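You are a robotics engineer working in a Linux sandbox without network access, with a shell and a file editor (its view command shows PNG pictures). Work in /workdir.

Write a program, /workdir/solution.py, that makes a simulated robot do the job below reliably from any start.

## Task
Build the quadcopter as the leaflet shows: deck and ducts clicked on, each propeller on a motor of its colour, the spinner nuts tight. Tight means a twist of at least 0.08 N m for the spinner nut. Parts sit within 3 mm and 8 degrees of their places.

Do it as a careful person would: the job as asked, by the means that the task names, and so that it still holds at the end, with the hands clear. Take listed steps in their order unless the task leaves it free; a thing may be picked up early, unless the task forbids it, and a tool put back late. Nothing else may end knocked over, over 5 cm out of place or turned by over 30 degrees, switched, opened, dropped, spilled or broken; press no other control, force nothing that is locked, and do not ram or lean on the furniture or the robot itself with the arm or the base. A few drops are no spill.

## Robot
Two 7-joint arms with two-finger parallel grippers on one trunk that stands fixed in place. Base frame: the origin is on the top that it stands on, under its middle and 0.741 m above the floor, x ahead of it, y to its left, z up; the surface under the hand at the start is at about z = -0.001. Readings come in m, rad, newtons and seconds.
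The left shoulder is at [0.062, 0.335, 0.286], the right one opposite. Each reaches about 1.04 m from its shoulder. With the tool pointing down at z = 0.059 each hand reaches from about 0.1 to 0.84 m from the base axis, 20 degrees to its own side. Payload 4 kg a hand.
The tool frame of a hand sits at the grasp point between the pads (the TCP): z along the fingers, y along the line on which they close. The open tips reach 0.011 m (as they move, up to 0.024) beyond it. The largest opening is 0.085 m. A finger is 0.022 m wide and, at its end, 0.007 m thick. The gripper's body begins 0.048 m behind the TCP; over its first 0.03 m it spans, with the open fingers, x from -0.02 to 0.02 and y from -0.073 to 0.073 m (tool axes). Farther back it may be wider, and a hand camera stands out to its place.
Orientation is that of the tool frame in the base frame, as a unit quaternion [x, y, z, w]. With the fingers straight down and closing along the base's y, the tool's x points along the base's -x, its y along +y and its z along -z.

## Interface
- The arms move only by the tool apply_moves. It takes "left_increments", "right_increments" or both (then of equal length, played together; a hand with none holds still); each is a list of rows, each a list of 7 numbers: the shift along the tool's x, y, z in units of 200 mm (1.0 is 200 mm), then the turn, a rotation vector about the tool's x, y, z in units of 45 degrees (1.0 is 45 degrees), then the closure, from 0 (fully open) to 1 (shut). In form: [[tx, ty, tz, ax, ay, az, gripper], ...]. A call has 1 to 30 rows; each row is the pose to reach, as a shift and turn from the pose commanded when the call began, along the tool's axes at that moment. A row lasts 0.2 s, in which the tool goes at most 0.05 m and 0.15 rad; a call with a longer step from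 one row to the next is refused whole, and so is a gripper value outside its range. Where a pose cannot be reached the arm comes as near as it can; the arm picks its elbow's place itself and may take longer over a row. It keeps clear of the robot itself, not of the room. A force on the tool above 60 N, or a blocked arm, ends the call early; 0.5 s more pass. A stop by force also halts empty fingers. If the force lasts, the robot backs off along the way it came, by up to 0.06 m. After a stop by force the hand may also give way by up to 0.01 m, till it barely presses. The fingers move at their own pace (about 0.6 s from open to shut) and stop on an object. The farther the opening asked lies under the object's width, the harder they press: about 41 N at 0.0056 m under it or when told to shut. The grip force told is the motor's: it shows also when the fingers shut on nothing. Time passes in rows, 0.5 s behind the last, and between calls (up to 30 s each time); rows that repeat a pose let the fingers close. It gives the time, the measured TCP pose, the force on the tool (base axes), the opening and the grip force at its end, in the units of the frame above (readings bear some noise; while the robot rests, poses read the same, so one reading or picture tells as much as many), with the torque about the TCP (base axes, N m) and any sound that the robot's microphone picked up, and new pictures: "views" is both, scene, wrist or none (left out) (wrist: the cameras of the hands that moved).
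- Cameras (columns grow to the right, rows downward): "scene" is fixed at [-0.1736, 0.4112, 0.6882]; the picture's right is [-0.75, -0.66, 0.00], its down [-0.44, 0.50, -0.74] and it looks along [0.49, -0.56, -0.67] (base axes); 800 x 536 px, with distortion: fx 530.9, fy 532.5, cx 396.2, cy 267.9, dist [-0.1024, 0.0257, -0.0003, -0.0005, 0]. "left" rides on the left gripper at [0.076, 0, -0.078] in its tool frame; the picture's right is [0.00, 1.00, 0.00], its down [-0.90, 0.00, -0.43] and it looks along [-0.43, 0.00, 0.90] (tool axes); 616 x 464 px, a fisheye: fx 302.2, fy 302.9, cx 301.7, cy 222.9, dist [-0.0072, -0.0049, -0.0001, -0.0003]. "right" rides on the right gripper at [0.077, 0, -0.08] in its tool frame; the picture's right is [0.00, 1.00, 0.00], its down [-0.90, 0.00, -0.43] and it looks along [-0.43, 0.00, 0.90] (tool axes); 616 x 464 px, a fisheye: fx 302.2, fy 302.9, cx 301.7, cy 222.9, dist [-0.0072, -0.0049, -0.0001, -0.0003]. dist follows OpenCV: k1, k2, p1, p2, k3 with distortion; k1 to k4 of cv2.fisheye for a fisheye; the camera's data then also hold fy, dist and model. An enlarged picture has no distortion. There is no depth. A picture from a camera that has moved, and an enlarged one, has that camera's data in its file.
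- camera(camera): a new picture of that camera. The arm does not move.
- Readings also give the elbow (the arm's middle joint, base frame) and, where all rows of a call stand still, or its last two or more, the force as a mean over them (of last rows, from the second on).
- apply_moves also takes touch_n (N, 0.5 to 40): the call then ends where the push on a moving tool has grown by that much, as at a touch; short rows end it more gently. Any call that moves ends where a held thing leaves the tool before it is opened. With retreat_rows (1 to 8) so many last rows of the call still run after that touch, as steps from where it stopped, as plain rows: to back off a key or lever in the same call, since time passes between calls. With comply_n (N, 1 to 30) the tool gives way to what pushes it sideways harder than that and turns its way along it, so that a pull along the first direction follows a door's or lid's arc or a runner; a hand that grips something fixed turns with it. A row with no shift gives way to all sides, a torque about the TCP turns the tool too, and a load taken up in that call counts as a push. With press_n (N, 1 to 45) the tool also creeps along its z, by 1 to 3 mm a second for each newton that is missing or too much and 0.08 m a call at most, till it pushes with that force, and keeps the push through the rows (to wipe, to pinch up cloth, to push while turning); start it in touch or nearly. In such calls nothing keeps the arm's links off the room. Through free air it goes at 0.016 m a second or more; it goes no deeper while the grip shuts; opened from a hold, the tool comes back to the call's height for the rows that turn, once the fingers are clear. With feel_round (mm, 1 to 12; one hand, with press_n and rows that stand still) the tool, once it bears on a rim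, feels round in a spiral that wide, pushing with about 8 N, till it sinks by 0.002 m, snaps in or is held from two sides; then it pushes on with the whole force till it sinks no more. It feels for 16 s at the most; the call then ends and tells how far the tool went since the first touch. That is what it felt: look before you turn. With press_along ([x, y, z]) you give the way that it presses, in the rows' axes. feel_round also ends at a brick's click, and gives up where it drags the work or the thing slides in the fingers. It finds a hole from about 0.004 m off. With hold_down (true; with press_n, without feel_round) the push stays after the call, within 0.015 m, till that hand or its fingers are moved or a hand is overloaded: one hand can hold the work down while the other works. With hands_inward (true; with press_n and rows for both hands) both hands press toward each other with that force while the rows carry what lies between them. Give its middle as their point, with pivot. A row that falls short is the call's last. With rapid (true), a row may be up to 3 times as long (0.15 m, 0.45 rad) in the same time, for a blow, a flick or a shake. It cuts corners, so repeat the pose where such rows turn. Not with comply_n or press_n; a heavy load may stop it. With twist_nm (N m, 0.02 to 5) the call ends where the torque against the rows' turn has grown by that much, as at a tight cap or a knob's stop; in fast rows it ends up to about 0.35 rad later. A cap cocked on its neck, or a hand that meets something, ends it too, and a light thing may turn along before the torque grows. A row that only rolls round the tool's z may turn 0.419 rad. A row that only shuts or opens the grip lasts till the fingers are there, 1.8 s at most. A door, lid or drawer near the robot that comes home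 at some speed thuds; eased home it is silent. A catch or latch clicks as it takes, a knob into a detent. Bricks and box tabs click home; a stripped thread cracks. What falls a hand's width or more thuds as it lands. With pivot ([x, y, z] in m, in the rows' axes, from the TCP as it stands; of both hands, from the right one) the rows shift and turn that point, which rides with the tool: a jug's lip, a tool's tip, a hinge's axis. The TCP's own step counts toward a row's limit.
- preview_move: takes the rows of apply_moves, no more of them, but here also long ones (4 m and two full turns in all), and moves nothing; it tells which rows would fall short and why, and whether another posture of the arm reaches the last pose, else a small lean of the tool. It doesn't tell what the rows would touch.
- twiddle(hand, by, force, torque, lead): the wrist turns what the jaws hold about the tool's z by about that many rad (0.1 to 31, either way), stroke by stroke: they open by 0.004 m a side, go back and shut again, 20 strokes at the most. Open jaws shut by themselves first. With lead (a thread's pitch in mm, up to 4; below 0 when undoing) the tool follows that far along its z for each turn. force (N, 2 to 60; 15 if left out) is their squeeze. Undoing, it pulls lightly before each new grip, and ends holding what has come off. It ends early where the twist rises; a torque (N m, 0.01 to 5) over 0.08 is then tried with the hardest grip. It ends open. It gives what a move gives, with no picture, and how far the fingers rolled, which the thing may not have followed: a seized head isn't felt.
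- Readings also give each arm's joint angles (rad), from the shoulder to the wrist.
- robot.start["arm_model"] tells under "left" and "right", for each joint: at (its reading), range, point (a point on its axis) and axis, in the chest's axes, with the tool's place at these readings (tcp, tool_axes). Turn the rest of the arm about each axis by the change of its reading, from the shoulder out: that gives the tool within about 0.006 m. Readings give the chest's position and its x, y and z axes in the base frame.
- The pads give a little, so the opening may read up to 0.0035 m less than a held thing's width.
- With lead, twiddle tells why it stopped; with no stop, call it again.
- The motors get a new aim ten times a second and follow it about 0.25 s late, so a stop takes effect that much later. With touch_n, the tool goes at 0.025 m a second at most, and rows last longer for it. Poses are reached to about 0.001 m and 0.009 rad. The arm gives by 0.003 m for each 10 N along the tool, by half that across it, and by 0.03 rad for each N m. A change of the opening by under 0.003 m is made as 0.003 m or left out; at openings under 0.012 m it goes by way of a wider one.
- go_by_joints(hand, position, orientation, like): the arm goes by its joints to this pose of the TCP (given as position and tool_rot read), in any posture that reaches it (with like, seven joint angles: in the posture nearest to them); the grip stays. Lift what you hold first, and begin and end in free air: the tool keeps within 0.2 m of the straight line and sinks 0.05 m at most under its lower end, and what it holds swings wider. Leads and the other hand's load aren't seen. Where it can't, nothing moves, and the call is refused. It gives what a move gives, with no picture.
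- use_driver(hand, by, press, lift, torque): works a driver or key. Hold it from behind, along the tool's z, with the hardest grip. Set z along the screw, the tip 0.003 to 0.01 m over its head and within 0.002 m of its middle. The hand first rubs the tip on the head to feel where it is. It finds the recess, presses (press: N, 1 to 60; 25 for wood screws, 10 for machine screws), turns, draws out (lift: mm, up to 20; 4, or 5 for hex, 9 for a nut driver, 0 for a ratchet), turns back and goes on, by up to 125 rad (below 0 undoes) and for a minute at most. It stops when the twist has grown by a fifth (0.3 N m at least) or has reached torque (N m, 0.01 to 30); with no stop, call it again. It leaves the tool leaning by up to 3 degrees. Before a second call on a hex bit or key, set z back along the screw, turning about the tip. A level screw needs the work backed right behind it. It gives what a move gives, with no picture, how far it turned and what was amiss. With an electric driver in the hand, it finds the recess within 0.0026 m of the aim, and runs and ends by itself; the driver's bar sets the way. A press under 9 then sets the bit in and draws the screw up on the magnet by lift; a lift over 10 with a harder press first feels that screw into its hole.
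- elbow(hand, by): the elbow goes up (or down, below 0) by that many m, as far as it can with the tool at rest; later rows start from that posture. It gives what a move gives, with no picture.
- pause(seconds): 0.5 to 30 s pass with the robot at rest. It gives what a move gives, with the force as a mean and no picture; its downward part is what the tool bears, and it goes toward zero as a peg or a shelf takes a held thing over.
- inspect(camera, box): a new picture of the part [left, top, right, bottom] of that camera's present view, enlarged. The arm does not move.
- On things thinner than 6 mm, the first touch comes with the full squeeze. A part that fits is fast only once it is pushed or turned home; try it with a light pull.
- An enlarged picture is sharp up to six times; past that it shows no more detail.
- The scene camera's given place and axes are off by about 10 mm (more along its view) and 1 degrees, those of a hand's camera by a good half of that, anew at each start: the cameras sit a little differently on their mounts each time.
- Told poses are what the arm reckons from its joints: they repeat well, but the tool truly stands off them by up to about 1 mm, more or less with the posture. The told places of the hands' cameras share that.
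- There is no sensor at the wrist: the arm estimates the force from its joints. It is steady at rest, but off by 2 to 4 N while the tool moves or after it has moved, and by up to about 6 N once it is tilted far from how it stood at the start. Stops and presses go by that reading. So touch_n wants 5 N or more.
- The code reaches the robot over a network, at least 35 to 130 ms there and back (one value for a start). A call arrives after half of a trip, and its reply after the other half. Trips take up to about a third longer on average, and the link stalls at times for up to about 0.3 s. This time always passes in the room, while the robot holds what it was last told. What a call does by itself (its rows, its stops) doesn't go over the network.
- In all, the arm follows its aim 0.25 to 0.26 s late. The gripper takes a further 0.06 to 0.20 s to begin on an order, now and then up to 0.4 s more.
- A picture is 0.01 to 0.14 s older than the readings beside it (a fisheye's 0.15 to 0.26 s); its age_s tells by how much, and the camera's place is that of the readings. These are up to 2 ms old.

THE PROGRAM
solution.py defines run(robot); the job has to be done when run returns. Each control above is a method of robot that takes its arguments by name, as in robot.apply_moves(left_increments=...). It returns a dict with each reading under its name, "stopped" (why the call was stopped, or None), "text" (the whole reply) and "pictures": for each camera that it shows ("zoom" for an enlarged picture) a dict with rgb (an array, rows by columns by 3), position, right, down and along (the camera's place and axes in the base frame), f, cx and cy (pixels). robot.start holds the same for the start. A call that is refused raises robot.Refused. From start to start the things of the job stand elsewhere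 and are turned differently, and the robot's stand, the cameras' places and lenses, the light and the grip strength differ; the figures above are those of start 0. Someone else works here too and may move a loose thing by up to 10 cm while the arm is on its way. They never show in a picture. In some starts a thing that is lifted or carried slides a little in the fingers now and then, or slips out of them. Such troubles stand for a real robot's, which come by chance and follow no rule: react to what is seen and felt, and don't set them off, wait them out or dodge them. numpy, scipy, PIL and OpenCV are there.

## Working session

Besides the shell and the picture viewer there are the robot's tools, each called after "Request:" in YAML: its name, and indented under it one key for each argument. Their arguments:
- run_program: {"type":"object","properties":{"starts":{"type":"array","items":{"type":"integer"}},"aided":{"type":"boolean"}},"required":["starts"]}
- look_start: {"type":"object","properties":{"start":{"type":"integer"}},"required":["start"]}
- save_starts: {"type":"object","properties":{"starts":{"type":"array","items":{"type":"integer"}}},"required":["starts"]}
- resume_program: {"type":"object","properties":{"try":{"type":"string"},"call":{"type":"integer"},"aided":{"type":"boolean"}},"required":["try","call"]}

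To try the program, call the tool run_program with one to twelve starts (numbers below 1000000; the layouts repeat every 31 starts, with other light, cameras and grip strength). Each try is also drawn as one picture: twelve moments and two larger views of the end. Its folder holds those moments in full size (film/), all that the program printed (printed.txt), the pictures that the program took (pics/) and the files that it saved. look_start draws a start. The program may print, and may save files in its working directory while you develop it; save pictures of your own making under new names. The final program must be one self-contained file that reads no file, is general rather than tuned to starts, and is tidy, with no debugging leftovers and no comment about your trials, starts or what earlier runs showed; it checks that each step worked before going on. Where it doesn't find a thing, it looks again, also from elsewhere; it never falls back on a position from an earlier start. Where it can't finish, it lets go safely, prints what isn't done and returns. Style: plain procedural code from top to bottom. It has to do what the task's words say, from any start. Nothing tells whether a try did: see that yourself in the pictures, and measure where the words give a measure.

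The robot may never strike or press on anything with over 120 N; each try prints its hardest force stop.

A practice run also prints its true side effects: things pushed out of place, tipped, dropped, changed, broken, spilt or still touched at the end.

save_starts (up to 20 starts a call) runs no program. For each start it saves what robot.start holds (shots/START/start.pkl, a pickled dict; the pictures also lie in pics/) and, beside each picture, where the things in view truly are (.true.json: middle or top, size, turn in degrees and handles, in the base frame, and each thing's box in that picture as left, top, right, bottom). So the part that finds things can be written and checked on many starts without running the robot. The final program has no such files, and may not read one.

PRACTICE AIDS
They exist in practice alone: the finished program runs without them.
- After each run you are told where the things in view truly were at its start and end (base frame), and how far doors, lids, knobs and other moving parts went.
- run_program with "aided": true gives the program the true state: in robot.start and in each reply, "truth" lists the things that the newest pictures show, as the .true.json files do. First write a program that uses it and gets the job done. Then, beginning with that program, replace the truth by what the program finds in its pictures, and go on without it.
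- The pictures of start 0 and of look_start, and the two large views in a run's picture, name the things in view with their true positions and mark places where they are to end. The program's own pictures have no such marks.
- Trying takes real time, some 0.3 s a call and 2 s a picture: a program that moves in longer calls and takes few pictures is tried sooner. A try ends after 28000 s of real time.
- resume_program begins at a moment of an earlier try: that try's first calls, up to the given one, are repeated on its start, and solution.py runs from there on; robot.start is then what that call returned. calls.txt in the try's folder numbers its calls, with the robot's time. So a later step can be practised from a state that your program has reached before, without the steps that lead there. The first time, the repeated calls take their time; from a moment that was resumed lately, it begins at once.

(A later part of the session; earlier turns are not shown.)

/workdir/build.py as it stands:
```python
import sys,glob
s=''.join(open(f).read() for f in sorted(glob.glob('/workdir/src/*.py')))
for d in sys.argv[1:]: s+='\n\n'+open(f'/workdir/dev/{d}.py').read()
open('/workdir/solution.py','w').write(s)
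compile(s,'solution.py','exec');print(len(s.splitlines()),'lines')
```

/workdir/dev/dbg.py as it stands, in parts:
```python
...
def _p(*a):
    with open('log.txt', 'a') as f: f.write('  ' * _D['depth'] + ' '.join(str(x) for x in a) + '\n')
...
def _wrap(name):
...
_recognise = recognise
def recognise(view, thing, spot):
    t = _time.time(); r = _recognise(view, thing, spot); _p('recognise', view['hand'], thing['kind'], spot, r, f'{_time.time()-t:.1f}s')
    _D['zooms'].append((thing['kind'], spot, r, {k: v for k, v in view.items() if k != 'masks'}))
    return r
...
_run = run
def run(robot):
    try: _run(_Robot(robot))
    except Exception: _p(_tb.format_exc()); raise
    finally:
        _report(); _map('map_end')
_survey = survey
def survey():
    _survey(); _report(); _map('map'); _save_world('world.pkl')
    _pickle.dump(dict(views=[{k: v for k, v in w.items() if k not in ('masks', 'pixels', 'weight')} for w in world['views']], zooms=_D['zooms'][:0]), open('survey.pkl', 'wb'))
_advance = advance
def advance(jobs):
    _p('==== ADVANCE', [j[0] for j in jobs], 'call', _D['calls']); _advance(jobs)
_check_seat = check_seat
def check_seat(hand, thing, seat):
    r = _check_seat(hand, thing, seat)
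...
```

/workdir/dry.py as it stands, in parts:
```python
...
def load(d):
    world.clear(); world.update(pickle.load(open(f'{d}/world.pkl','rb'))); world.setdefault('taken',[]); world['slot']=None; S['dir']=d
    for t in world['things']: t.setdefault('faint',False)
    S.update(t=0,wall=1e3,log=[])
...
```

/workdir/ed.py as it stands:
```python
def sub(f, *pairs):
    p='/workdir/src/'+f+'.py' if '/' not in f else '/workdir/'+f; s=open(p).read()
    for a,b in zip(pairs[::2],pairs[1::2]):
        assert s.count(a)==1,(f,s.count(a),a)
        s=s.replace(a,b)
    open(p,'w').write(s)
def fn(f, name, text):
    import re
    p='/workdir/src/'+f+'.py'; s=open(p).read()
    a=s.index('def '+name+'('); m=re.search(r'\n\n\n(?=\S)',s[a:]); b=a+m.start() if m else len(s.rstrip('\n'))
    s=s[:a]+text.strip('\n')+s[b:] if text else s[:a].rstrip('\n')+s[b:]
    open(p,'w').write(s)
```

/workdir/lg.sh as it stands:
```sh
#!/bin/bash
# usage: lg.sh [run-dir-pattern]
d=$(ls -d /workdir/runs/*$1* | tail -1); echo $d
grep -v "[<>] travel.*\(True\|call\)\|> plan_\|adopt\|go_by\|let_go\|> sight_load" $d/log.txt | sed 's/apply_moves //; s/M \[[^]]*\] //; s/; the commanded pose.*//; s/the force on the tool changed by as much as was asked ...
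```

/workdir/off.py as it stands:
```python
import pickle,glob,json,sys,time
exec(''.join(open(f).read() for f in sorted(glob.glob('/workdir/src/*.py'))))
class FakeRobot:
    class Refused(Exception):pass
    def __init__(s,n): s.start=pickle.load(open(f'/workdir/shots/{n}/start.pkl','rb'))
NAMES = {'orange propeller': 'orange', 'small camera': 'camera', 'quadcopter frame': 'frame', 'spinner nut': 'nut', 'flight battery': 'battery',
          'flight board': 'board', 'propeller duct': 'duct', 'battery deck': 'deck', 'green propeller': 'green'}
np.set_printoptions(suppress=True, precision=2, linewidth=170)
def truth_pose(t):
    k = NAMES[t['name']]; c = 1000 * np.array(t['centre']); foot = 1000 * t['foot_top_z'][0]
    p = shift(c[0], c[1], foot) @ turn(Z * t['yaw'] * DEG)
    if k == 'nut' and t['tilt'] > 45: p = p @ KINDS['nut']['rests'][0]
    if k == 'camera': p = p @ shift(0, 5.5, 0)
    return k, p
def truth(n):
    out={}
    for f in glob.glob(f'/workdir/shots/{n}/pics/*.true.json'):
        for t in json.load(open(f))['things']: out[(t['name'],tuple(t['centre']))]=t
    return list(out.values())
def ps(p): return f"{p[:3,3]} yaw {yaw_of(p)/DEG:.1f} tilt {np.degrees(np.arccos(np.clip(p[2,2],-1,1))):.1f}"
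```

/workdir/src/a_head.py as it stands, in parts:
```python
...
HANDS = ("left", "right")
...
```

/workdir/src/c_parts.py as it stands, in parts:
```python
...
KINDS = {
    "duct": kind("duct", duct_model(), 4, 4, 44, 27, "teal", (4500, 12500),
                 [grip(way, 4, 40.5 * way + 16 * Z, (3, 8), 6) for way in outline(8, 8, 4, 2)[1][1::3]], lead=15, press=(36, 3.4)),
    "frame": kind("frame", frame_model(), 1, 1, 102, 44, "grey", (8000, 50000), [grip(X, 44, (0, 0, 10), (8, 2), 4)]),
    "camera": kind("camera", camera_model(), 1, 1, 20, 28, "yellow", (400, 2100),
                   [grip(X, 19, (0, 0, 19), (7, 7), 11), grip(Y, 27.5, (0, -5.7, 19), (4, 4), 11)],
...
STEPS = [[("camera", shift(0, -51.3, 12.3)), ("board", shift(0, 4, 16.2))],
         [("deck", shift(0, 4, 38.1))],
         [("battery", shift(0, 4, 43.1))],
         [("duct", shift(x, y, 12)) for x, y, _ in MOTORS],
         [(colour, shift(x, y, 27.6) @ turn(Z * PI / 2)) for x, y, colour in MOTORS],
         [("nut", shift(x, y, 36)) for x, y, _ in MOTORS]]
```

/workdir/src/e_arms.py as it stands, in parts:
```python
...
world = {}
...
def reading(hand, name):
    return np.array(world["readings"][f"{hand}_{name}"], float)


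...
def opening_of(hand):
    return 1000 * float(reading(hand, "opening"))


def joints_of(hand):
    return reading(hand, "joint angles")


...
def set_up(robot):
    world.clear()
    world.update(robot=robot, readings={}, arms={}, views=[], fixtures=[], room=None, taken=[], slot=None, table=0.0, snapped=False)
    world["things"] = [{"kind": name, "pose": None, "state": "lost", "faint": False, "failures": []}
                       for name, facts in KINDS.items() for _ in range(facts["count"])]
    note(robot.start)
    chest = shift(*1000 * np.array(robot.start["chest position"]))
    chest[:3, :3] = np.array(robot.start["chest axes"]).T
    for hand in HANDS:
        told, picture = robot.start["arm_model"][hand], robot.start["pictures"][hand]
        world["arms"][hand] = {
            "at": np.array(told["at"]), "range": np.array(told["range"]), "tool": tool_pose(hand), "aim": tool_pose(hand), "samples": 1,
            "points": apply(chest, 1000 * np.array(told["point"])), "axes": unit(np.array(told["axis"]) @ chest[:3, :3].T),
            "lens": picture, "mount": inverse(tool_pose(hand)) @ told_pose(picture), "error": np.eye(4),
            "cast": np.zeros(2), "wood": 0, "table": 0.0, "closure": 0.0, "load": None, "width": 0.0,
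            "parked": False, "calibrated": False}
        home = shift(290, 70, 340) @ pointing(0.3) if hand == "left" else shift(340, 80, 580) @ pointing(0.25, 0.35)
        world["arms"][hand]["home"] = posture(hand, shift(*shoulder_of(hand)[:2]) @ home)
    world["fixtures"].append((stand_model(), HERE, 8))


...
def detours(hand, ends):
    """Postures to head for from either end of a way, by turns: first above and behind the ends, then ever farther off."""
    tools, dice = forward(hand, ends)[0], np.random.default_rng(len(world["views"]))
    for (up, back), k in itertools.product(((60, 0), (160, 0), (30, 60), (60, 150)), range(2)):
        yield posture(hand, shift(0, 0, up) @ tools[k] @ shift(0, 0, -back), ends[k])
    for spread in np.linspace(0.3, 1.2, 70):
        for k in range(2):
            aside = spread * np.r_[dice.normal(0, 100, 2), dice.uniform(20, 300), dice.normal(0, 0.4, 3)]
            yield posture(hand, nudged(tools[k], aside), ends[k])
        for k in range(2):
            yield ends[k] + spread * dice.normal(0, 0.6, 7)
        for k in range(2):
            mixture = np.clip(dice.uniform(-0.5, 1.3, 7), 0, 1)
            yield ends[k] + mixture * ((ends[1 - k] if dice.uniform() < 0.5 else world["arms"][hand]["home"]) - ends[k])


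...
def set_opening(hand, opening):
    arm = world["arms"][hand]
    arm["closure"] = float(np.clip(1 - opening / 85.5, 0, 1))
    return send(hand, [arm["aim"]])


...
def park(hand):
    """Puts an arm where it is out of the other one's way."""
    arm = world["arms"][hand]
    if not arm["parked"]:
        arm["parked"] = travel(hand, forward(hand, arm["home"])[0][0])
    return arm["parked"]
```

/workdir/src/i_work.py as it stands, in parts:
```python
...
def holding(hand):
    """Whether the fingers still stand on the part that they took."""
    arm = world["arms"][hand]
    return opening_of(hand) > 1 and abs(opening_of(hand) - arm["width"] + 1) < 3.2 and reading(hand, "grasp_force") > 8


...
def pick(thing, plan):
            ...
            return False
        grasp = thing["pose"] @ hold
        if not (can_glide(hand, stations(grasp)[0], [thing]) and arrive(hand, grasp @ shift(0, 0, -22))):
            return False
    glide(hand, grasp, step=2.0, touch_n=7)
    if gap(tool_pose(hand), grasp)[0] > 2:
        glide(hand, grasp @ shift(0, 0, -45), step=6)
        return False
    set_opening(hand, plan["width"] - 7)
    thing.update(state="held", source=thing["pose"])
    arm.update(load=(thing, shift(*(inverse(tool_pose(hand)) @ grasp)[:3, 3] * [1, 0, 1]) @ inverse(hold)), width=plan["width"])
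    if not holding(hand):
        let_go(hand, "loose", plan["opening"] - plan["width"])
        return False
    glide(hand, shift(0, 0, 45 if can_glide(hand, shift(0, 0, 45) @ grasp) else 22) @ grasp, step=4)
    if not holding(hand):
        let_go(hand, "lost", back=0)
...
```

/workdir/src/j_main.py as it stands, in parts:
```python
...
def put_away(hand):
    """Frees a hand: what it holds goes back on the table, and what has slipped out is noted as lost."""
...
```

```bash
cd /workdir && cat > /tmp/e1.py <<'EOF'
exec(open('/workdir/ed.py').read())
sub('e_arms','np.random.default_rng(len(world["views"]))','world["dice"]',
 'slot=None, table=0.0, snapped=False)','slot=None, table=0.0,\n                 snapped=False, dice=np.random.default_rng(0))')
sub('./dry.py',"world['slot']=None;","world['slot']=None; world['dice']=np.random.default_rng(0);")
sub('./dev/dbg.py',"def recognise(view, thing, spot):\n    t = _time.time(); r = _recognise(view, thing, spot);","def recognise(view, thing, spot, *a):\n    t = _time.time(); r = _recognise(view, thing, spot, *a);")
sub('i_work','return opening_of(hand) > 1 and abs(opening_of(hand) - arm["width"] + 1) < 3.2 and reading(hand, "grasp_force") > 8',
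 'return max(1, arm["width"] - 9) < opening_of(hand) < arm["width"] + 2.2 and reading(hand, "grasp_force") > 8',
 'set_opening(hand, plan["width"] - 7)','set_opening(hand, plan["width"] - 12)')
EOF
python3 /tmp/e1.py; export OMP_NUM_THREADS=1; echo runs/017_start{1,2,5,7} runs/020_start{9,12,16} runs/019_start19 | xargs -P2 -n1 timeout 250 python3 dry.py 2>&1 | cut -c1-350 | tail -30
```

```text
7_start2   ok  cpu 41 robot 1516 wall 4 r:deck.l nut moves 7
7_start1   ok  cpu 46 robot 1620 wall 4 r:boar.l s:SLIDE nut moves 7
7_start5   MISSING [('deck', [[63.0, -476.0]]), ('nut', [[63.0, -403.0]])] cpu 41 robot 1308 wall 3 r:fram.l r:came.l r:duct.l nut moves 5
0_start9   ok  cpu 48 robot 1677 wall 5 r:duct.l r:deck.r r:batt.r r:batt.l nut moves 6
_start12   MISSING [('orange', [[181.0, -401.0]])] cpu 52 robot 1691 wall 0 r:came.r r:duct.r r:gree.r r:gree.r nut moves 8
_start16   MISSING [('camera', [[109.0, -493.0]])] cpu 89 robot 1525 wall 3 r:fram.l !travel r:came.r! !travel r:came.r! !travel r:came.r! !travel r:came.r! !travel r:came.r! !travel r:came.r! r:deck.r nut moves 6
_start19   ok  cpu 38 robot 1535 wall 6 r:deck.r s:SLIDE nut moves 6
```

```bash
cd /workdir && cat > /tmp/e2.py <<'EOF'
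exec(open('/workdir/ed.py').read())
fn('j_main','build','''
def build(steps):
    """Works through the leaflet's steps; what is done is struck from them."""
    survey()
    for jobs in steps if any(arm["calibrated"] for arm in world["arms"].values()) else ():
        for _ in range(8 + 7 * len(jobs)):
            if jobs:
                advance(jobs)
        if jobs:
            break
''')
fn('j_main','run','''
def run(robot):
    set_up(robot)
    steps = [list(step) for step in STEPS]
    try:
        build(steps)
    except robot.Refused as refusal:
        print(f"The robot refused a call: {refusal}")
    for hand in sorted(HANDS, key=lambda hand: world["arms"][hand]["parked"]):
        put_away(hand)
        park(hand)
    missing = [KINDS[name]["title"] for jobs in steps for name, _ in jobs]
    print("Not fitted: " + ", ".join(missing) + "." if missing else "The quadcopter is built.")
''')
s=open('dev/dbg.py').read()
s+='''
_tighten = tighten
def tighten(hand):
    j = joints_of(hand); r = _tighten(hand); _p('TWIDDLE joints', j, '->', joints_of(hand)); return r
for _n in 'slide_leaflet make_room make_fast keep_to_frame'.split(): _wrap(_n)
'''
open('dev/dbg.py','w').write(s)
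EOF
python3 /tmp/e2.py; python3 build.py dbg
```

```text
2224 lines
```

Request:
run_program:
  starts: [0,1,3,4]

```text
start 0: the program crashed; ended at 977 s after 565 calls; force stops 0; side effects: none; picture: runs/024_start0/film.png
truly, at the start (base frame, m): quadcopter frame middle [0.28, -0.137, 0.021], turned 176.0 degrees; flight board middle [0.466, -0.154, 0.006], turned -152.0 degrees; small camera middle [0.466, -0.422, 0.013], turned -12.0 degrees; flight battery middle [0.353, -0.458, 0.013], turned -156.0 degrees; orange propeller middle [0.403, -0.307, 0.019], turned -81.0 degrees; green propeller middle [0.444, -0.301, 0.019], turned -81.0 degrees; green propeller middle [0.486, -0.294, 0.019], turned -81.0 degrees; orange propeller middle [0.527, -0.288, 0.019], turned -81.0 degrees; battery deck middle [0.199, -0.378, 0.006], turned -95.0 degrees; propeller duct middle [0.176, 0.156, 0.012], turned -45.0 degrees; propeller duct middle [0.202, 0.025, 0.012], turned -161.0 degrees; propeller duct middle [0.454, 0.214, 0.012], turned 77.0 degrees; propeller duct middle [0.422, -0.008, 0.012], turned 6.0 degrees; spinner nut middle [0.511, -0.202, 0.007], turned 163.0 degrees; spinner nut middle [0.303, -0.331, 0.007], turned 11.0 degrees; spinner nut middle [0.504, -0.008, 0.007], turned -85.0 degrees
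truly, at the end (base frame, m): quadcopter frame middle [0.281, -0.14, 0.021], turned 177.0 degrees; flight board middle [0.281, -0.144, 0.022], turned 177.0 degrees; small camera middle [0.283, -0.083, 0.025], turned 177.0 degrees; flight battery middle [0.281, -0.144, 0.057], turned 178.0 degrees; orange propeller middle [0.21, -0.187, 0.03], turned 87.0 degrees; green propeller middle [0.347, -0.193, 0.03], turned 87.0 degrees; green propeller middle [0.216, -0.087, 0.03], turned -92.0 degrees; orange propeller middle [0.351, -0.093, 0.03], turned -92.0 degrees; battery deck middle [0.281, -0.144, 0.044], turned 177.0 degrees; propeller duct middle [0.215, -0.087, 0.024], turned 88.0 degrees; propeller duct middle [0.347, -0.193, 0.024], turned -93.0 degrees; propeller duct middle [0.351, -0.093, 0.024], turned -3.0 degrees; propeller duct middle [0.211, -0.187, 0.024], turned 88.0 degrees; spinner nut middle [0.567, -0.219, 0.007], turned 28.0 degrees; spinner nut middle [0.288, -0.335, 0.006], turned -34.0 degrees; spinner nut middle [0.504, -0.008, 0.007], turned -85.0 degrees
Traceback (most recent call last):
  File "solution.py", line 2196, in run
    try: _run(_Robot(robot))
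         ~~~~^^^^^^^^^^^^^^^
  File "solution.py", line 2076, in run
    build(steps)
    ~~~~~^^^^^^^
  File "solution.py", line 2067, in build
    advance(jobs)
    ~~~~~~~^^^^^^
  File "solution.py", line 2206, in advance
    _p('==== ADVANCE', [j[0] for j in jobs], 'call', _D['calls']); _advance(jobs)
                                                                   ~~~~~~~~^^^^^^
  File "solution.py", line 2053, in advance
    if relocate(thing, plan):
       ~~~~~~~~^^^^^^^^^^^^^
  File "solution.py", line 2129, in g
    try: r = f(*a, **k)
             ~^^^^^^^^^
  File "solution.py", line 1937, in relocate
    put_away(plan["hand"])
    ~~~~~~~~^^^^^^^^^^^^^^
  File "solution.py", line 2129, in g
    try: r = f(*a, **k)
             ~^^^^^^^^^
  File "solution.py", line 1924, in put_away
    plan = None if thing["kind"] == "frame" else plan_shift(thing, rest, bool, [way])
                                                 ~~~~~~~~~~^^^^^^^^^^^^^^^^^^^^^^^^^^
  File "solution.py", line 2133, in g
    _p(f"< {name}", _fmt(r), extra, f"({_time.time()-t:.1f}s)")
                    ~~~~^^^
  File "solution.py", line 2098, in _fmt
    if 'hand' in a and 'cost' in a: return f"<plan {a['hand']} w{a['width']} o{a['opening']} cost {a['cost']:.2f} hold {_ps(a['tool'])} target {_ps(a['target']) if 'target' in a else ''}>"
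                                                                               ~^^^^^^^^^^^
KeyError: 'opening'

start 1: the program crashed; ended at 1163 s after 624 calls; force stops 0; side effects: qc spinner3 is still touched; picture: runs/024_start1/film.png
truly, at the start (base frame, m): quadcopter frame middle [0.309, -0.173, 0.012], turned -101.0 degrees; flight board middle [0.22, -0.451, -0.003], turned -37.0 degrees; small camera middle [0.173, -0.362, 0.004], turned 23.0 degrees; flight battery middle [0.434, -0.469, 0.004], turned 161.0 degrees; orange propeller middle [0.259, -0.359, 0.011], turned -100.0 degrees; green propeller middle [0.3, -0.366, 0.011], turned -100.0 degrees; green propeller middle [0.341, -0.373, 0.011], turned -100.0 degrees; orange propeller middle [0.383, -0.38, 0.011], turned -100.0 degrees; battery deck middle [0.138, -0.188, -0.003], turned 123.0 degrees; propeller duct middle [0.148, -0.006, 0.004], turned 52.0 degrees; propeller duct middle [0.175, 0.174, 0.004], turned 44.0 degrees; propeller duct middle [0.515, 0.103, 0.004], turned 34.0 degrees; propeller duct middle [0.323, 0.026, 0.004], turned 4.0 degrees; spinner nut middle [0.335, -0.478, -0.002], turned -9.0 degrees; spinner nut middle [0.527, -0.476, -0.002], turned 146.0 degrees; spinner nut middle [0.283, -0.287, -0.002], turned -43.0 degrees
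truly, at the end (base frame, m): quadcopter frame middle [0.312, -0.175, 0.014], turned -100.0 degrees; flight board middle [0.316, -0.176, 0.015], turned 80.0 degrees; small camera middle [0.256, -0.165, 0.018], turned -101.0 degrees; flight battery middle [0.316, -0.175, 0.05], turned 79.0 degrees; orange propeller middle [0.275, -0.099, 0.022], turned -11.0 degrees; green propeller middle [0.251, -0.233, 0.024], turned -11.0 degrees; green propeller middle [0.373, -0.117, 0.022], turned 170.0 degrees; orange propeller middle [0.349, -0.251, 0.024], turned 170.0 degrees; battery deck middle [0.316, -0.176, 0.037], turned 80.0 degrees; propeller duct middle [0.373, -0.117, 0.016], turned -10.0 degrees; propeller duct middle [0.275, -0.099, 0.016], turned -100.0 degrees; propeller duct middle [0.25, -0.233, 0.019], turned 79.0 degrees; propeller duct middle [0.349, -0.251, 0.019], turned 80.0 degrees; spinner nut middle [0.335, -0.478, -0.002], turned -9.0 degrees; spinner nut middle [0.527, -0.476, -0.002], turned 146.0 degrees; spinner nut middle [0.278, -0.272, -0.002], turned 59.0 degrees
Traceback (most recent call last):
  File "solution.py", line 2196, in run
    try: _run(_Robot(robot))
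         ~~~~^^^^^^^^^^^^^^^
  File "solution.py", line 2076, in run
    build(steps)
    ~~~~~^^^^^^^
  File "solution.py", line 2067, in build
    advance(jobs)
    ~~~~~~~^^^^^^
  File "solution.py", line 2206, in advance
    _p('==== ADVANCE', [j[0] for j in jobs], 'call', _D['calls']); _advance(jobs)
                                                                   ~~~~~~~~^^^^^^
  File "solution.py", line 2053, in advance
    if relocate(thing, plan):
       ~~~~~~~~^^^^^^^^^^^^^
  File "solution.py", line 2129, in g
    try: r = f(*a, **k)
             ~^^^^^^^^^
  File "solution.py", line 1937, in relocate
    put_away(plan["hand"])
    ~~~~~~~~^^^^^^^^^^^^^^
  File "solution.py", line 2129, in g
    try: r = f(*a, **k)
             ~^^^^^^^^^
  File "solution.py", line 1924, in put_away
    plan = None if thing["kind"] == "frame" else plan_shift(thing, rest, bool, [way])
                                                 ~~~~~~~~~~^^^^^^^^^^^^^^^^^^^^^^^^^^
  File "solution.py", line 2133, in g
    _p(f"< {name}", _fmt(r), extra, f"({_time.time()-t:.1f}s)")
                    ~~~~^^^
  File "solution.py", line 2098, in _fmt
    if 'hand' in a and 'cost' in a: return f"<plan {a['hand']} w{a['width']} o{a['opening']} cost {a['cost']:.2f} hold {_ps(a['tool'])} target {_ps(a['target']) if 'target' in a else ''}>"
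                                                                               ~^^^^^^^^^^^
KeyError: 'opening'

start 3: the program crashed; ended at 1976 s after 895 calls; force stops 0; side effects: qc spinner2 is still touched; picture: runs/024_start3/film.png
truly, at the start (base frame, m): quadcopter frame middle [0.38, -0.046, 0.021], turned -69.0 degrees; flight board middle [0.188, -0.117, 0.006], turned -122.0 degrees; small camera middle [0.521, -0.058, 0.013], turned -96.0 degrees; flight battery middle [0.506, -0.285, 0.013], turned 19.0 degrees; orange propeller middle [0.381, -0.21, 0.019], turned -78.0 degrees; green propeller middle [0.422, -0.201, 0.019], turned -78.0 degrees; green propeller middle [0.463, -0.192, 0.019], turned -78.0 degrees; orange propeller middle [0.504, -0.183, 0.019], turned -78.0 degrees; battery deck middle [0.319, -0.342, 0.006], turned -125.0 degrees; propeller duct middle [0.219, 0.255, 0.012], turned 180.0 degrees; propeller duct middle [0.2, -0.011, 0.012], turned -72.0 degrees; propeller duct middle [0.572, 0.268, 0.012], turned 46.0 degrees; propeller duct middle [0.323, 0.126, 0.012], turned -65.0 degrees; spinner nut middle [0.172, -0.235, 0.007], turned 71.0 degrees; spinner nut middle [0.5, 0.056, 0.007], turned 81.0 degrees; spinner nut middle [0.703, -0.289, 0.007], turned -51.0 degrees
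truly, at the end (base frame, m): quadcopter frame middle [0.36, -0.034, 0.021], turned -73.0 degrees; flight board middle [0.364, -0.033, 0.022], turned -73.0 degrees; small camera middle [0.305, -0.051, 0.025], turned -74.0 degrees; flight battery middle [0.364, -0.033, 0.057], turned -74.0 degrees; orange propeller middle [0.428, -0.085, 0.03], turned -163.0 degrees; green propeller middle [0.388, 0.045, 0.03], turned -162.0 degrees; green propeller middle [0.332, -0.114, 0.03], turned 17.0 degrees; orange propeller middle [0.292, 0.016, 0.03], turned 17.0 degrees; battery deck middle [0.364, -0.033, 0.044], turned 107.0 degrees; propeller duct middle [0.332, -0.114, 0.025], turned -164.0 degrees; propeller duct middle [0.293, 0.016, 0.025], turned 17.0 degrees; propeller duct middle [0.388, 0.045, 0.025], turned -73.0 degrees; propeller duct middle [0.427, -0.085, 0.025], turned 17.0 degrees; spinner nut middle [0.388, 0.045, 0.045], turned -94.0 degrees; spinner nut middle [0.427, -0.085, 0.045], turned 163.0 degrees; spinner nut middle [0.293, 0.031, 0.201], turned 102.0 degrees
Traceback (most recent call last):
  File "solution.py", line 2196, in run
    try: _run(_Robot(robot))
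         ~~~~^^^^^^^^^^^^^^^
  File "solution.py", line 2076, in run
    build(steps)
    ~~~~~^^^^^^^
  File "solution.py", line 2067, in build
    advance(jobs)
    ~~~~~~~^^^^^^
  File "solution.py", line 2206, in advance
    _p('==== ADVANCE', [j[0] for j in jobs], 'call', _D['calls']); _advance(jobs)
                                                                   ~~~~~~~~^^^^^^
  File "solution.py", line 2053, in advance
    if relocate(thing, plan):
       ~~~~~~~~^^^^^^^^^^^^^
  File "solution.py", line 2129, in g
    try: r = f(*a, **k)
             ~^^^^^^^^^
  File "solution.py", line 1937, in relocate
    put_away(plan["hand"])
    ~~~~~~~~^^^^^^^^^^^^^^
  File "solution.py", line 2129, in g
    try: r = f(*a, **k)
             ~^^^^^^^^^
  File "solution.py", line 1924, in put_away
    plan = None if thing["kind"] == "frame" else plan_shift(thing, rest, bool, [way])
                                                 ~~~~~~~~~~^^^^^^^^^^^^^^^^^^^^^^^^^^
  File "solution.py", line 2133, in g
    _p(f"< {name}", _fmt(r), extra, f"({_time.time()-t:.1f}s)")
                    ~~~~^^^
  File "solution.py", line 2098, in _fmt
    if 'hand' in a and 'cost' in a: return f"<plan {a['hand']} w{a['width']} o{a['opening']} cost {a['cost']:.2f} hold {_ps(a['tool'])} target {_ps(a['target']) if 'target' in a else ''}>"
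                                                                               ~^^^^^^^^^^^
KeyError: 'opening'

start 4: the program crashed; ended at 1184 s after 684 calls; force stops 0; side effects: qc spinner0 is still touched; picture: runs/024_start4/film.png
truly, at the start (base frame, m): quadcopter frame middle [0.424, -0.365, 0.017], turned -86.0 degrees; flight board middle [0.475, -0.692, 0.002], turned -126.0 degrees; small camera middle [0.131, -0.477, 0.009], turned 94.0 degrees; flight battery middle [0.135, -0.648, 0.009], turned 125.0 degrees; orange propeller middle [0.357, -0.591, 0.016], turned -83.0 degrees; green propeller middle [0.399, -0.586, 0.016], turned -83.0 degrees; green propeller middle [0.441, -0.581, 0.016], turned -83.0 degrees; orange propeller middle [0.482, -0.575, 0.016], turned -83.0 degrees; battery deck middle [0.303, -0.487, 0.002], turned 102.0 degrees; propeller duct middle [0.24, -0.116, 0.009], turned -67.0 degrees; propeller duct middle [0.182, -0.308, 0.009], turned 12.0 degrees; propeller duct middle [0.508, -0.037, 0.009], turned -102.0 degrees; propeller duct middle [0.374, -0.198, 0.009], turned -167.0 degrees; spinner nut middle [0.31, -0.698, 0.004], turned -69.0 degrees; spinner nut middle [0.466, -0.483, 0.004], turned 178.0 degrees; spinner nut middle [0.286, -0.375, 0.004], turned 130.0 degrees
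truly, at the end (base frame, m): quadcopter frame middle [0.425, -0.366, 0.017], turned -86.0 degrees; flight board middle [0.429, -0.366, 0.018], turned 94.0 degrees; small camera middle [0.368, -0.37, 0.021], turned -86.0 degrees; flight battery middle [0.43, -0.366, 0.053], turned -86.0 degrees; orange propeller middle [0.48, -0.431, 0.027], turned -176.0 degrees; green propeller middle [0.471, -0.295, 0.027], turned 5.0 degrees; green propeller middle [0.38, -0.437, 0.027], turned 4.0 degrees; orange propeller middle [0.371, -0.302, 0.027], turned 4.0 degrees; battery deck middle [0.429, -0.366, 0.041], turned 94.0 degrees; propeller duct middle [0.371, -0.302, 0.021], turned -86.0 degrees; propeller duct middle [0.38, -0.438, 0.021], turned 3.0 degrees; propeller duct middle [0.48, -0.431, 0.021], turned 4.0 degrees; propeller duct middle [0.47, -0.295, 0.021], turned 94.0 degrees; spinner nut middle [0.408, -0.14, 0.134], turned 122.0 degrees; spinner nut middle [0.533, -0.509, 0.003], turned 4.0 degrees; spinner nut middle [0.52, -0.314, 0.003], turned 178.0 degrees
Traceback (most recent call last):
  File "solution.py", line 2196, in run
    try: _run(_Robot(robot))
         ~~~~^^^^^^^^^^^^^^^
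  File "solution.py", line 2076, in run
    build(steps)
    ~~~~~^^^^^^^
  File "solution.py", line 2067, in build
    advance(jobs)
    ~~~~~~~^^^^^^
  File "solution.py", line 2206, in advance
    _p('==== ADVANCE', [j[0] for j in jobs], 'call', _D['calls']); _advance(jobs)
                                                                   ~~~~~~~~^^^^^^
  File "solution.py", line 2053, in advance
    if relocate(thing, plan):
       ~~~~~~~~^^^^^^^^^^^^^
  File "solution.py", line 2129, in g
    try: r = f(*a, **k)
             ~^^^^^^^^^
  File "solution.py", line 1937, in relocate
    put_away(plan["hand"])
    ~~~~~~~~^^^^^^^^^^^^^^
  File "solution.py", line 2129, in g
    try: r = f(*a, **k)
             ~^^^^^^^^^
  File "solution.py", line 1924, in put_away
    plan = None if thing["kind"] == "frame" else plan_shift(thing, rest, bool, [way])
                                                 ~~~~~~~~~~^^^^^^^^^^^^^^^^^^^^^^^^^^
  File "solution.py", line 2133, in g
    _p(f"< {name}", _fmt(r), extra, f"({_time.time()-t:.1f}s)")
                    ~~~~^^^
  File "solution.py", line 2098, in _fmt
    if 'hand' in a and 'cost' in a: return f"<plan {a['hand']} w{a['width']} o{a['opening']} cost {a['cost']:.2f} hold {_ps(a['tool'])} target {_ps(a['target']) if 'target' in a else ''}>"
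                                                                               ~^^^^^^^^^^^
KeyError: 'opening'
```

```bash
cd /workdir && sed -i "s/o{a\['opening'\]}/o{a.get('opening')}/" dev/dbg.py; bash lg.sh 024_start0 | awk '/ADVANCE \[.nut/{p=1} p' | cut -c1-230 | head -120
```

```text
==== ADVANCE ['nut', 'nut', 'nut', 'nut'] call 532
> building_sites [call 532 t 919.5]
< building_sites [array([[ -1. , -0.04, -0. , 281.54],
 [ 0.04, -1. , 0. , (0.1s)
< plan_seating None (0.0s)
< plan_seating None (0.0s)
< plan_seating None (0.0s)
< plan_seating None (0.0s)
 < plan_seating <plan left w16.3 o32.3 cost 2.05 hold [ 0. -0. 27.88] yaw -30.0 tilt 180.0 target [68. 50. 36.] yaw -120.0 tilt 0.0> (0.7s)
< plan_shift <plan right w16.3 o32.3 cost 8.54 hold [-20.18 -0. 21.54] yaw 0.0 tilt 120.0 target [430. 5. -1.39] yaw -18.2 tilt 0.0> (0.9s)
> relocate <nut loose [ 292.87 -333.56 6.83] yaw -168.2 tilt 90.0> <plan right w16.3 o32.3 cost 8.54 hold [-20.18 -0. 21.54] yaw 0.0 tilt 120.0 target [430. 5. -1.39] yaw -18.2 tilt 0.0> [call 532 t 919.5]
 > pick <nut loose [ 292.87 -333.56 6.83] yaw -168.2 tilt 90.0> <plan right w16.3 o32.3 cost 8.54 hold [-20.18 -0. 21.54] yaw 0.0 tilt 120.0 target [430. 5. -1.39] yaw -18.2 tilt 0.0> [call 532 t 919.5]
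 fit 207 nut e0.81 c1.00 ok [ 293.26 -333.67 6.89] yaw -168.5 tilt 90.0 moved [ 0.39 -0.11 0.05]
 fit 208 nut e0.80 c1.00 ok [ 293.33 -333.76 6.85] yaw -168.6 tilt 90.0 moved [ 0.07 -0.09 0.01]
 #541 {'touch_n': 7} pos [ 314.8 -329.9 26.6] F [1.2, 1.2, 0.9] open 0.0328 0.0 []
 #543 {} pos [ 313.4 -329.2 34.9] F [0.6, 1.2, -0.7] open 0.0036 0.0 STOP ['stopped in row 3 (right hand): the held thing left the tool
 < pick False (18.5s)
 > put_away right [call 544 t 943.3]
 < put_away None (0.0s)
< relocate False (18.5s)
==== ADVANCE ['nut', 'nut', 'nut', 'nut'] call 544
> find_lost [call 544 t 943.3]
 > look_round <nut lost [ 291.5 -333.72 13.07] yaw -110.6 tilt 90.1> [call 544 t 943.3]
 > look_at [ 301.98 -331.58 -1.39] 230 -0.20000000000000018 [call 544 t 943.3]
 fit 209 nut e0.66 c1.00 ok [ 281.53 -344.48 6.83] yaw 52.9 tilt 90.0 moved [-0.71 0.26 -0.01]
 recognise right nut [ 286.09 -336.51 6.84] True 0.5s
 < look_at right (5.8s)
 < look_round None (5.8s)
 > sweep 1.7999999999999998 False [call 548 t 947.5]
 > look_at [ 287.43 -335.56 -1.39] 130 [call 548 t 947.5]
 fit 210 nut e0.73 c1.00 ok [ 282.11 -344.39 6.81] yaw 54.0 tilt 90.0 moved [-0.57 -0.04 -0.03]
 recognise right nut [ 286.52 -336.11 6.84] True 0.4s
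 < look_at right (4.5s)
 < sweep None (4.5s)
< find_lost None (10.3s)
> building_sites [call 552 t 951.2]
< building_sites [array([[ -1. , -0.04, -0. , 281.54],
 [ 0.04, -1. , 0. , (0.1s)
< plan_seating None (0.0s)
< plan_seating None (0.0s)
< plan_seating None (0.0s)
< plan_seating None (0.0s)
 < plan_seating <plan right w16.3 o32.3 cost 1.61 hold [ 0. 0. 27.88] yaw 60.0 tilt 180.0 target [-68. 50. 36.] yaw -120.0 tilt 0.0> (1.0s)
< plan_shift <plan right w16.3 o32.3 cost 9.70 hold [-20.18 -0. 21.54] yaw 0.0 tilt 120.0 target [430. 5. -1.39] yaw -17.8 tilt 0.0> (1.2s)
> relocate <nut loose [ 521.09 -204.98 6.84] yaw 162.2 tilt 90.0> <plan right w16.3 o32.3 cost 9.70 hold [-20.18 -0. 21.54] yaw 0.0 tilt 120.0 target [430. 5. -1.39] yaw -17.8 tilt 0.0> [call 552 t 951.2]
 > pick <nut loose [ 521.09 -204.98 6.84] yaw 162.2 tilt 90.0> <plan right w16.3 o32.3 cost 9.70 hold [-20.18 -0. 21.54] yaw 0.0 tilt 120.0 target [430. 5. -1.39] yaw -17.8 tilt 0.0> [call 552 t 951.2]
 fit 211 nut e0.79 c1.00 ok [ 521.46 -205.27 6.78] yaw -18.4 tilt 90.0 moved [ 0.37 -0.28 -0.06]
 fit 212 nut e0.79 c1.00 ok [ 521.2 -204.92 6.9 ] yaw 163.4 tilt 90.0 moved [-0.26 0.35 0.06]
 #560 {'touch_n': 7} pos [ 500.4 -198.6 27.1] F [0.7, -0.3, 0.7] open 0.0325 0.1 []
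 < pick True (17.4s)
 > set_down right [430. 5. -1.39] yaw -17.8 tilt 0.0 [call 562 t 971.5]
 < travel False (5.4s)
 < set_down False (5.4s)
 > put_away right [call 563 t 975.4]
 #564 {} pos [ 501.1 -198.4 257. ] F [0.6, 0.3, -1.4] open 0.0048 0.0 STOP ['heard: thud', 'stopped in row 6 (right hand): the held thing left the tool
 [ 0. [call 564 t 976.9]
Traceback (most recent call last):
 File "solution.py", line 2196, in run
 try: _run(_Robot(robot))
 ~~~~^^^^^^^^^^^^^^^
 File "solution.py", line 2076, in run
 build(steps)
 ~~~~~^^^^^^^
 File "solution.py", line 2067, in build
 advance(jobs)
 ~~~~~~~^^^^^^
 File "solution.py", line 2206, in advance
 _p('==== ADVANCE', [j[0] for j in jobs], 'call', _D['calls']); _advance(jobs)
 ~~~~~~~~^^^^^^
 File "solution.py", line 2053, in advance
 if relocate(thing, plan):
 ~~~~~~~~^^^^^^^^^^^^^
 File "solution.py", line 2129, in g
 try: r = f(*a, **k)
 ~^^^^^^^^^
 File "solution.py", line 1937, in relocate
 put_away(plan["hand"])
 ~~~~~~~~^^^^^^^^^^^^^^
 File "solution.py", line 2129, in g
 try: r = f(*a, **k)
 ~^^^^^^^^^
 File "solution.py", line 1924, in put_away
 plan = None if thing["kind"] == "frame" else plan_shift(thing, rest, bool, [way])
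 ~~~~~~~~~~^^^^^^^^^^^^^^^^^^^^^^^^^^
 File "solution.py", line 2133, in g
 _p(f"< {name}", _fmt(r), extra, f"({_time.time()-t:.1f}s)")
 ~~~~^^^
 File "solution.py", line 2098, in _fmt
 if 'hand' in a and 'cost' in a: return f"<plan {a['hand']} w{a['width']} o{a['opening']} cost {a['cost']:.2f} hold {_ps(a['tool'])} target {_ps(a['target']) if 'target' in a else ''}>"
 ~^^^^^^^^^^^
KeyError: 'opening'

TIME 976.9 calls 564 real 1050
THING duct seated [ 211.6 -187.34 10.88] yaw 87.7 tilt 0.1
THING duct seated [351.45 -92.79 10.98] yaw -2.3 tilt 0.1
THING duct seated [215.55 -87.42 10.83] yaw 177.7 tilt 0.1
THING duct seated [ 347.49 -192.71 11.03] yaw 87.7 tilt 0.1
THING frame loose [ 281.54 -140.07 -1.07] yaw 177.7 tilt 0.1
THING camera seated [283.55 -88.81 11.21] yaw 177.7 tilt 0.1
THING board seated [ 281.36 -144.06 15.13] yaw -2.3 tilt 0.1
THING deck seated [ 281.34 -144.05 37.03] yaw -2.3 tilt 0.1
THING battery seated [ 281.33 -144.05 42.03] yaw -2.3 tilt 0.1
THING orange seated [ 211.58 -187.33 26.48] yaw -92.3 tilt 0.1
THING orange seated [351.43 -92.78 26.58] yaw 87.7 tilt 0.1
THING green seated [ 347.48 -192.71 26.63] yaw -92.3 tilt 0.1
THING green seated [215.54 -87.41 26.43] yaw 87.7 tilt 0.1
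THING nut loose [ 282.11 -344.39 6.81] yaw 54.0 tilt 90.0
THING nut held [ 521.2 -204.92 6.9 ] yaw 163.4 tilt 90.0
THING nut loose [502.46 2.68 6.84] yaw 97.5 tilt 90.0
THING nut loose [ 439.47 -115.36 6.86] yaw -107.8 tilt 90.0
ARM left True [ 3.31 -2.15 -16.06] [-1.55 -8.58 -9.19] -1.46
ARM right True [ 1.06 -1.84 -2.32] [-3.71 1.33 -5.69] -1.31
ROOM {'front': -73, 'right': -567, 'back': 724} 11.75
```

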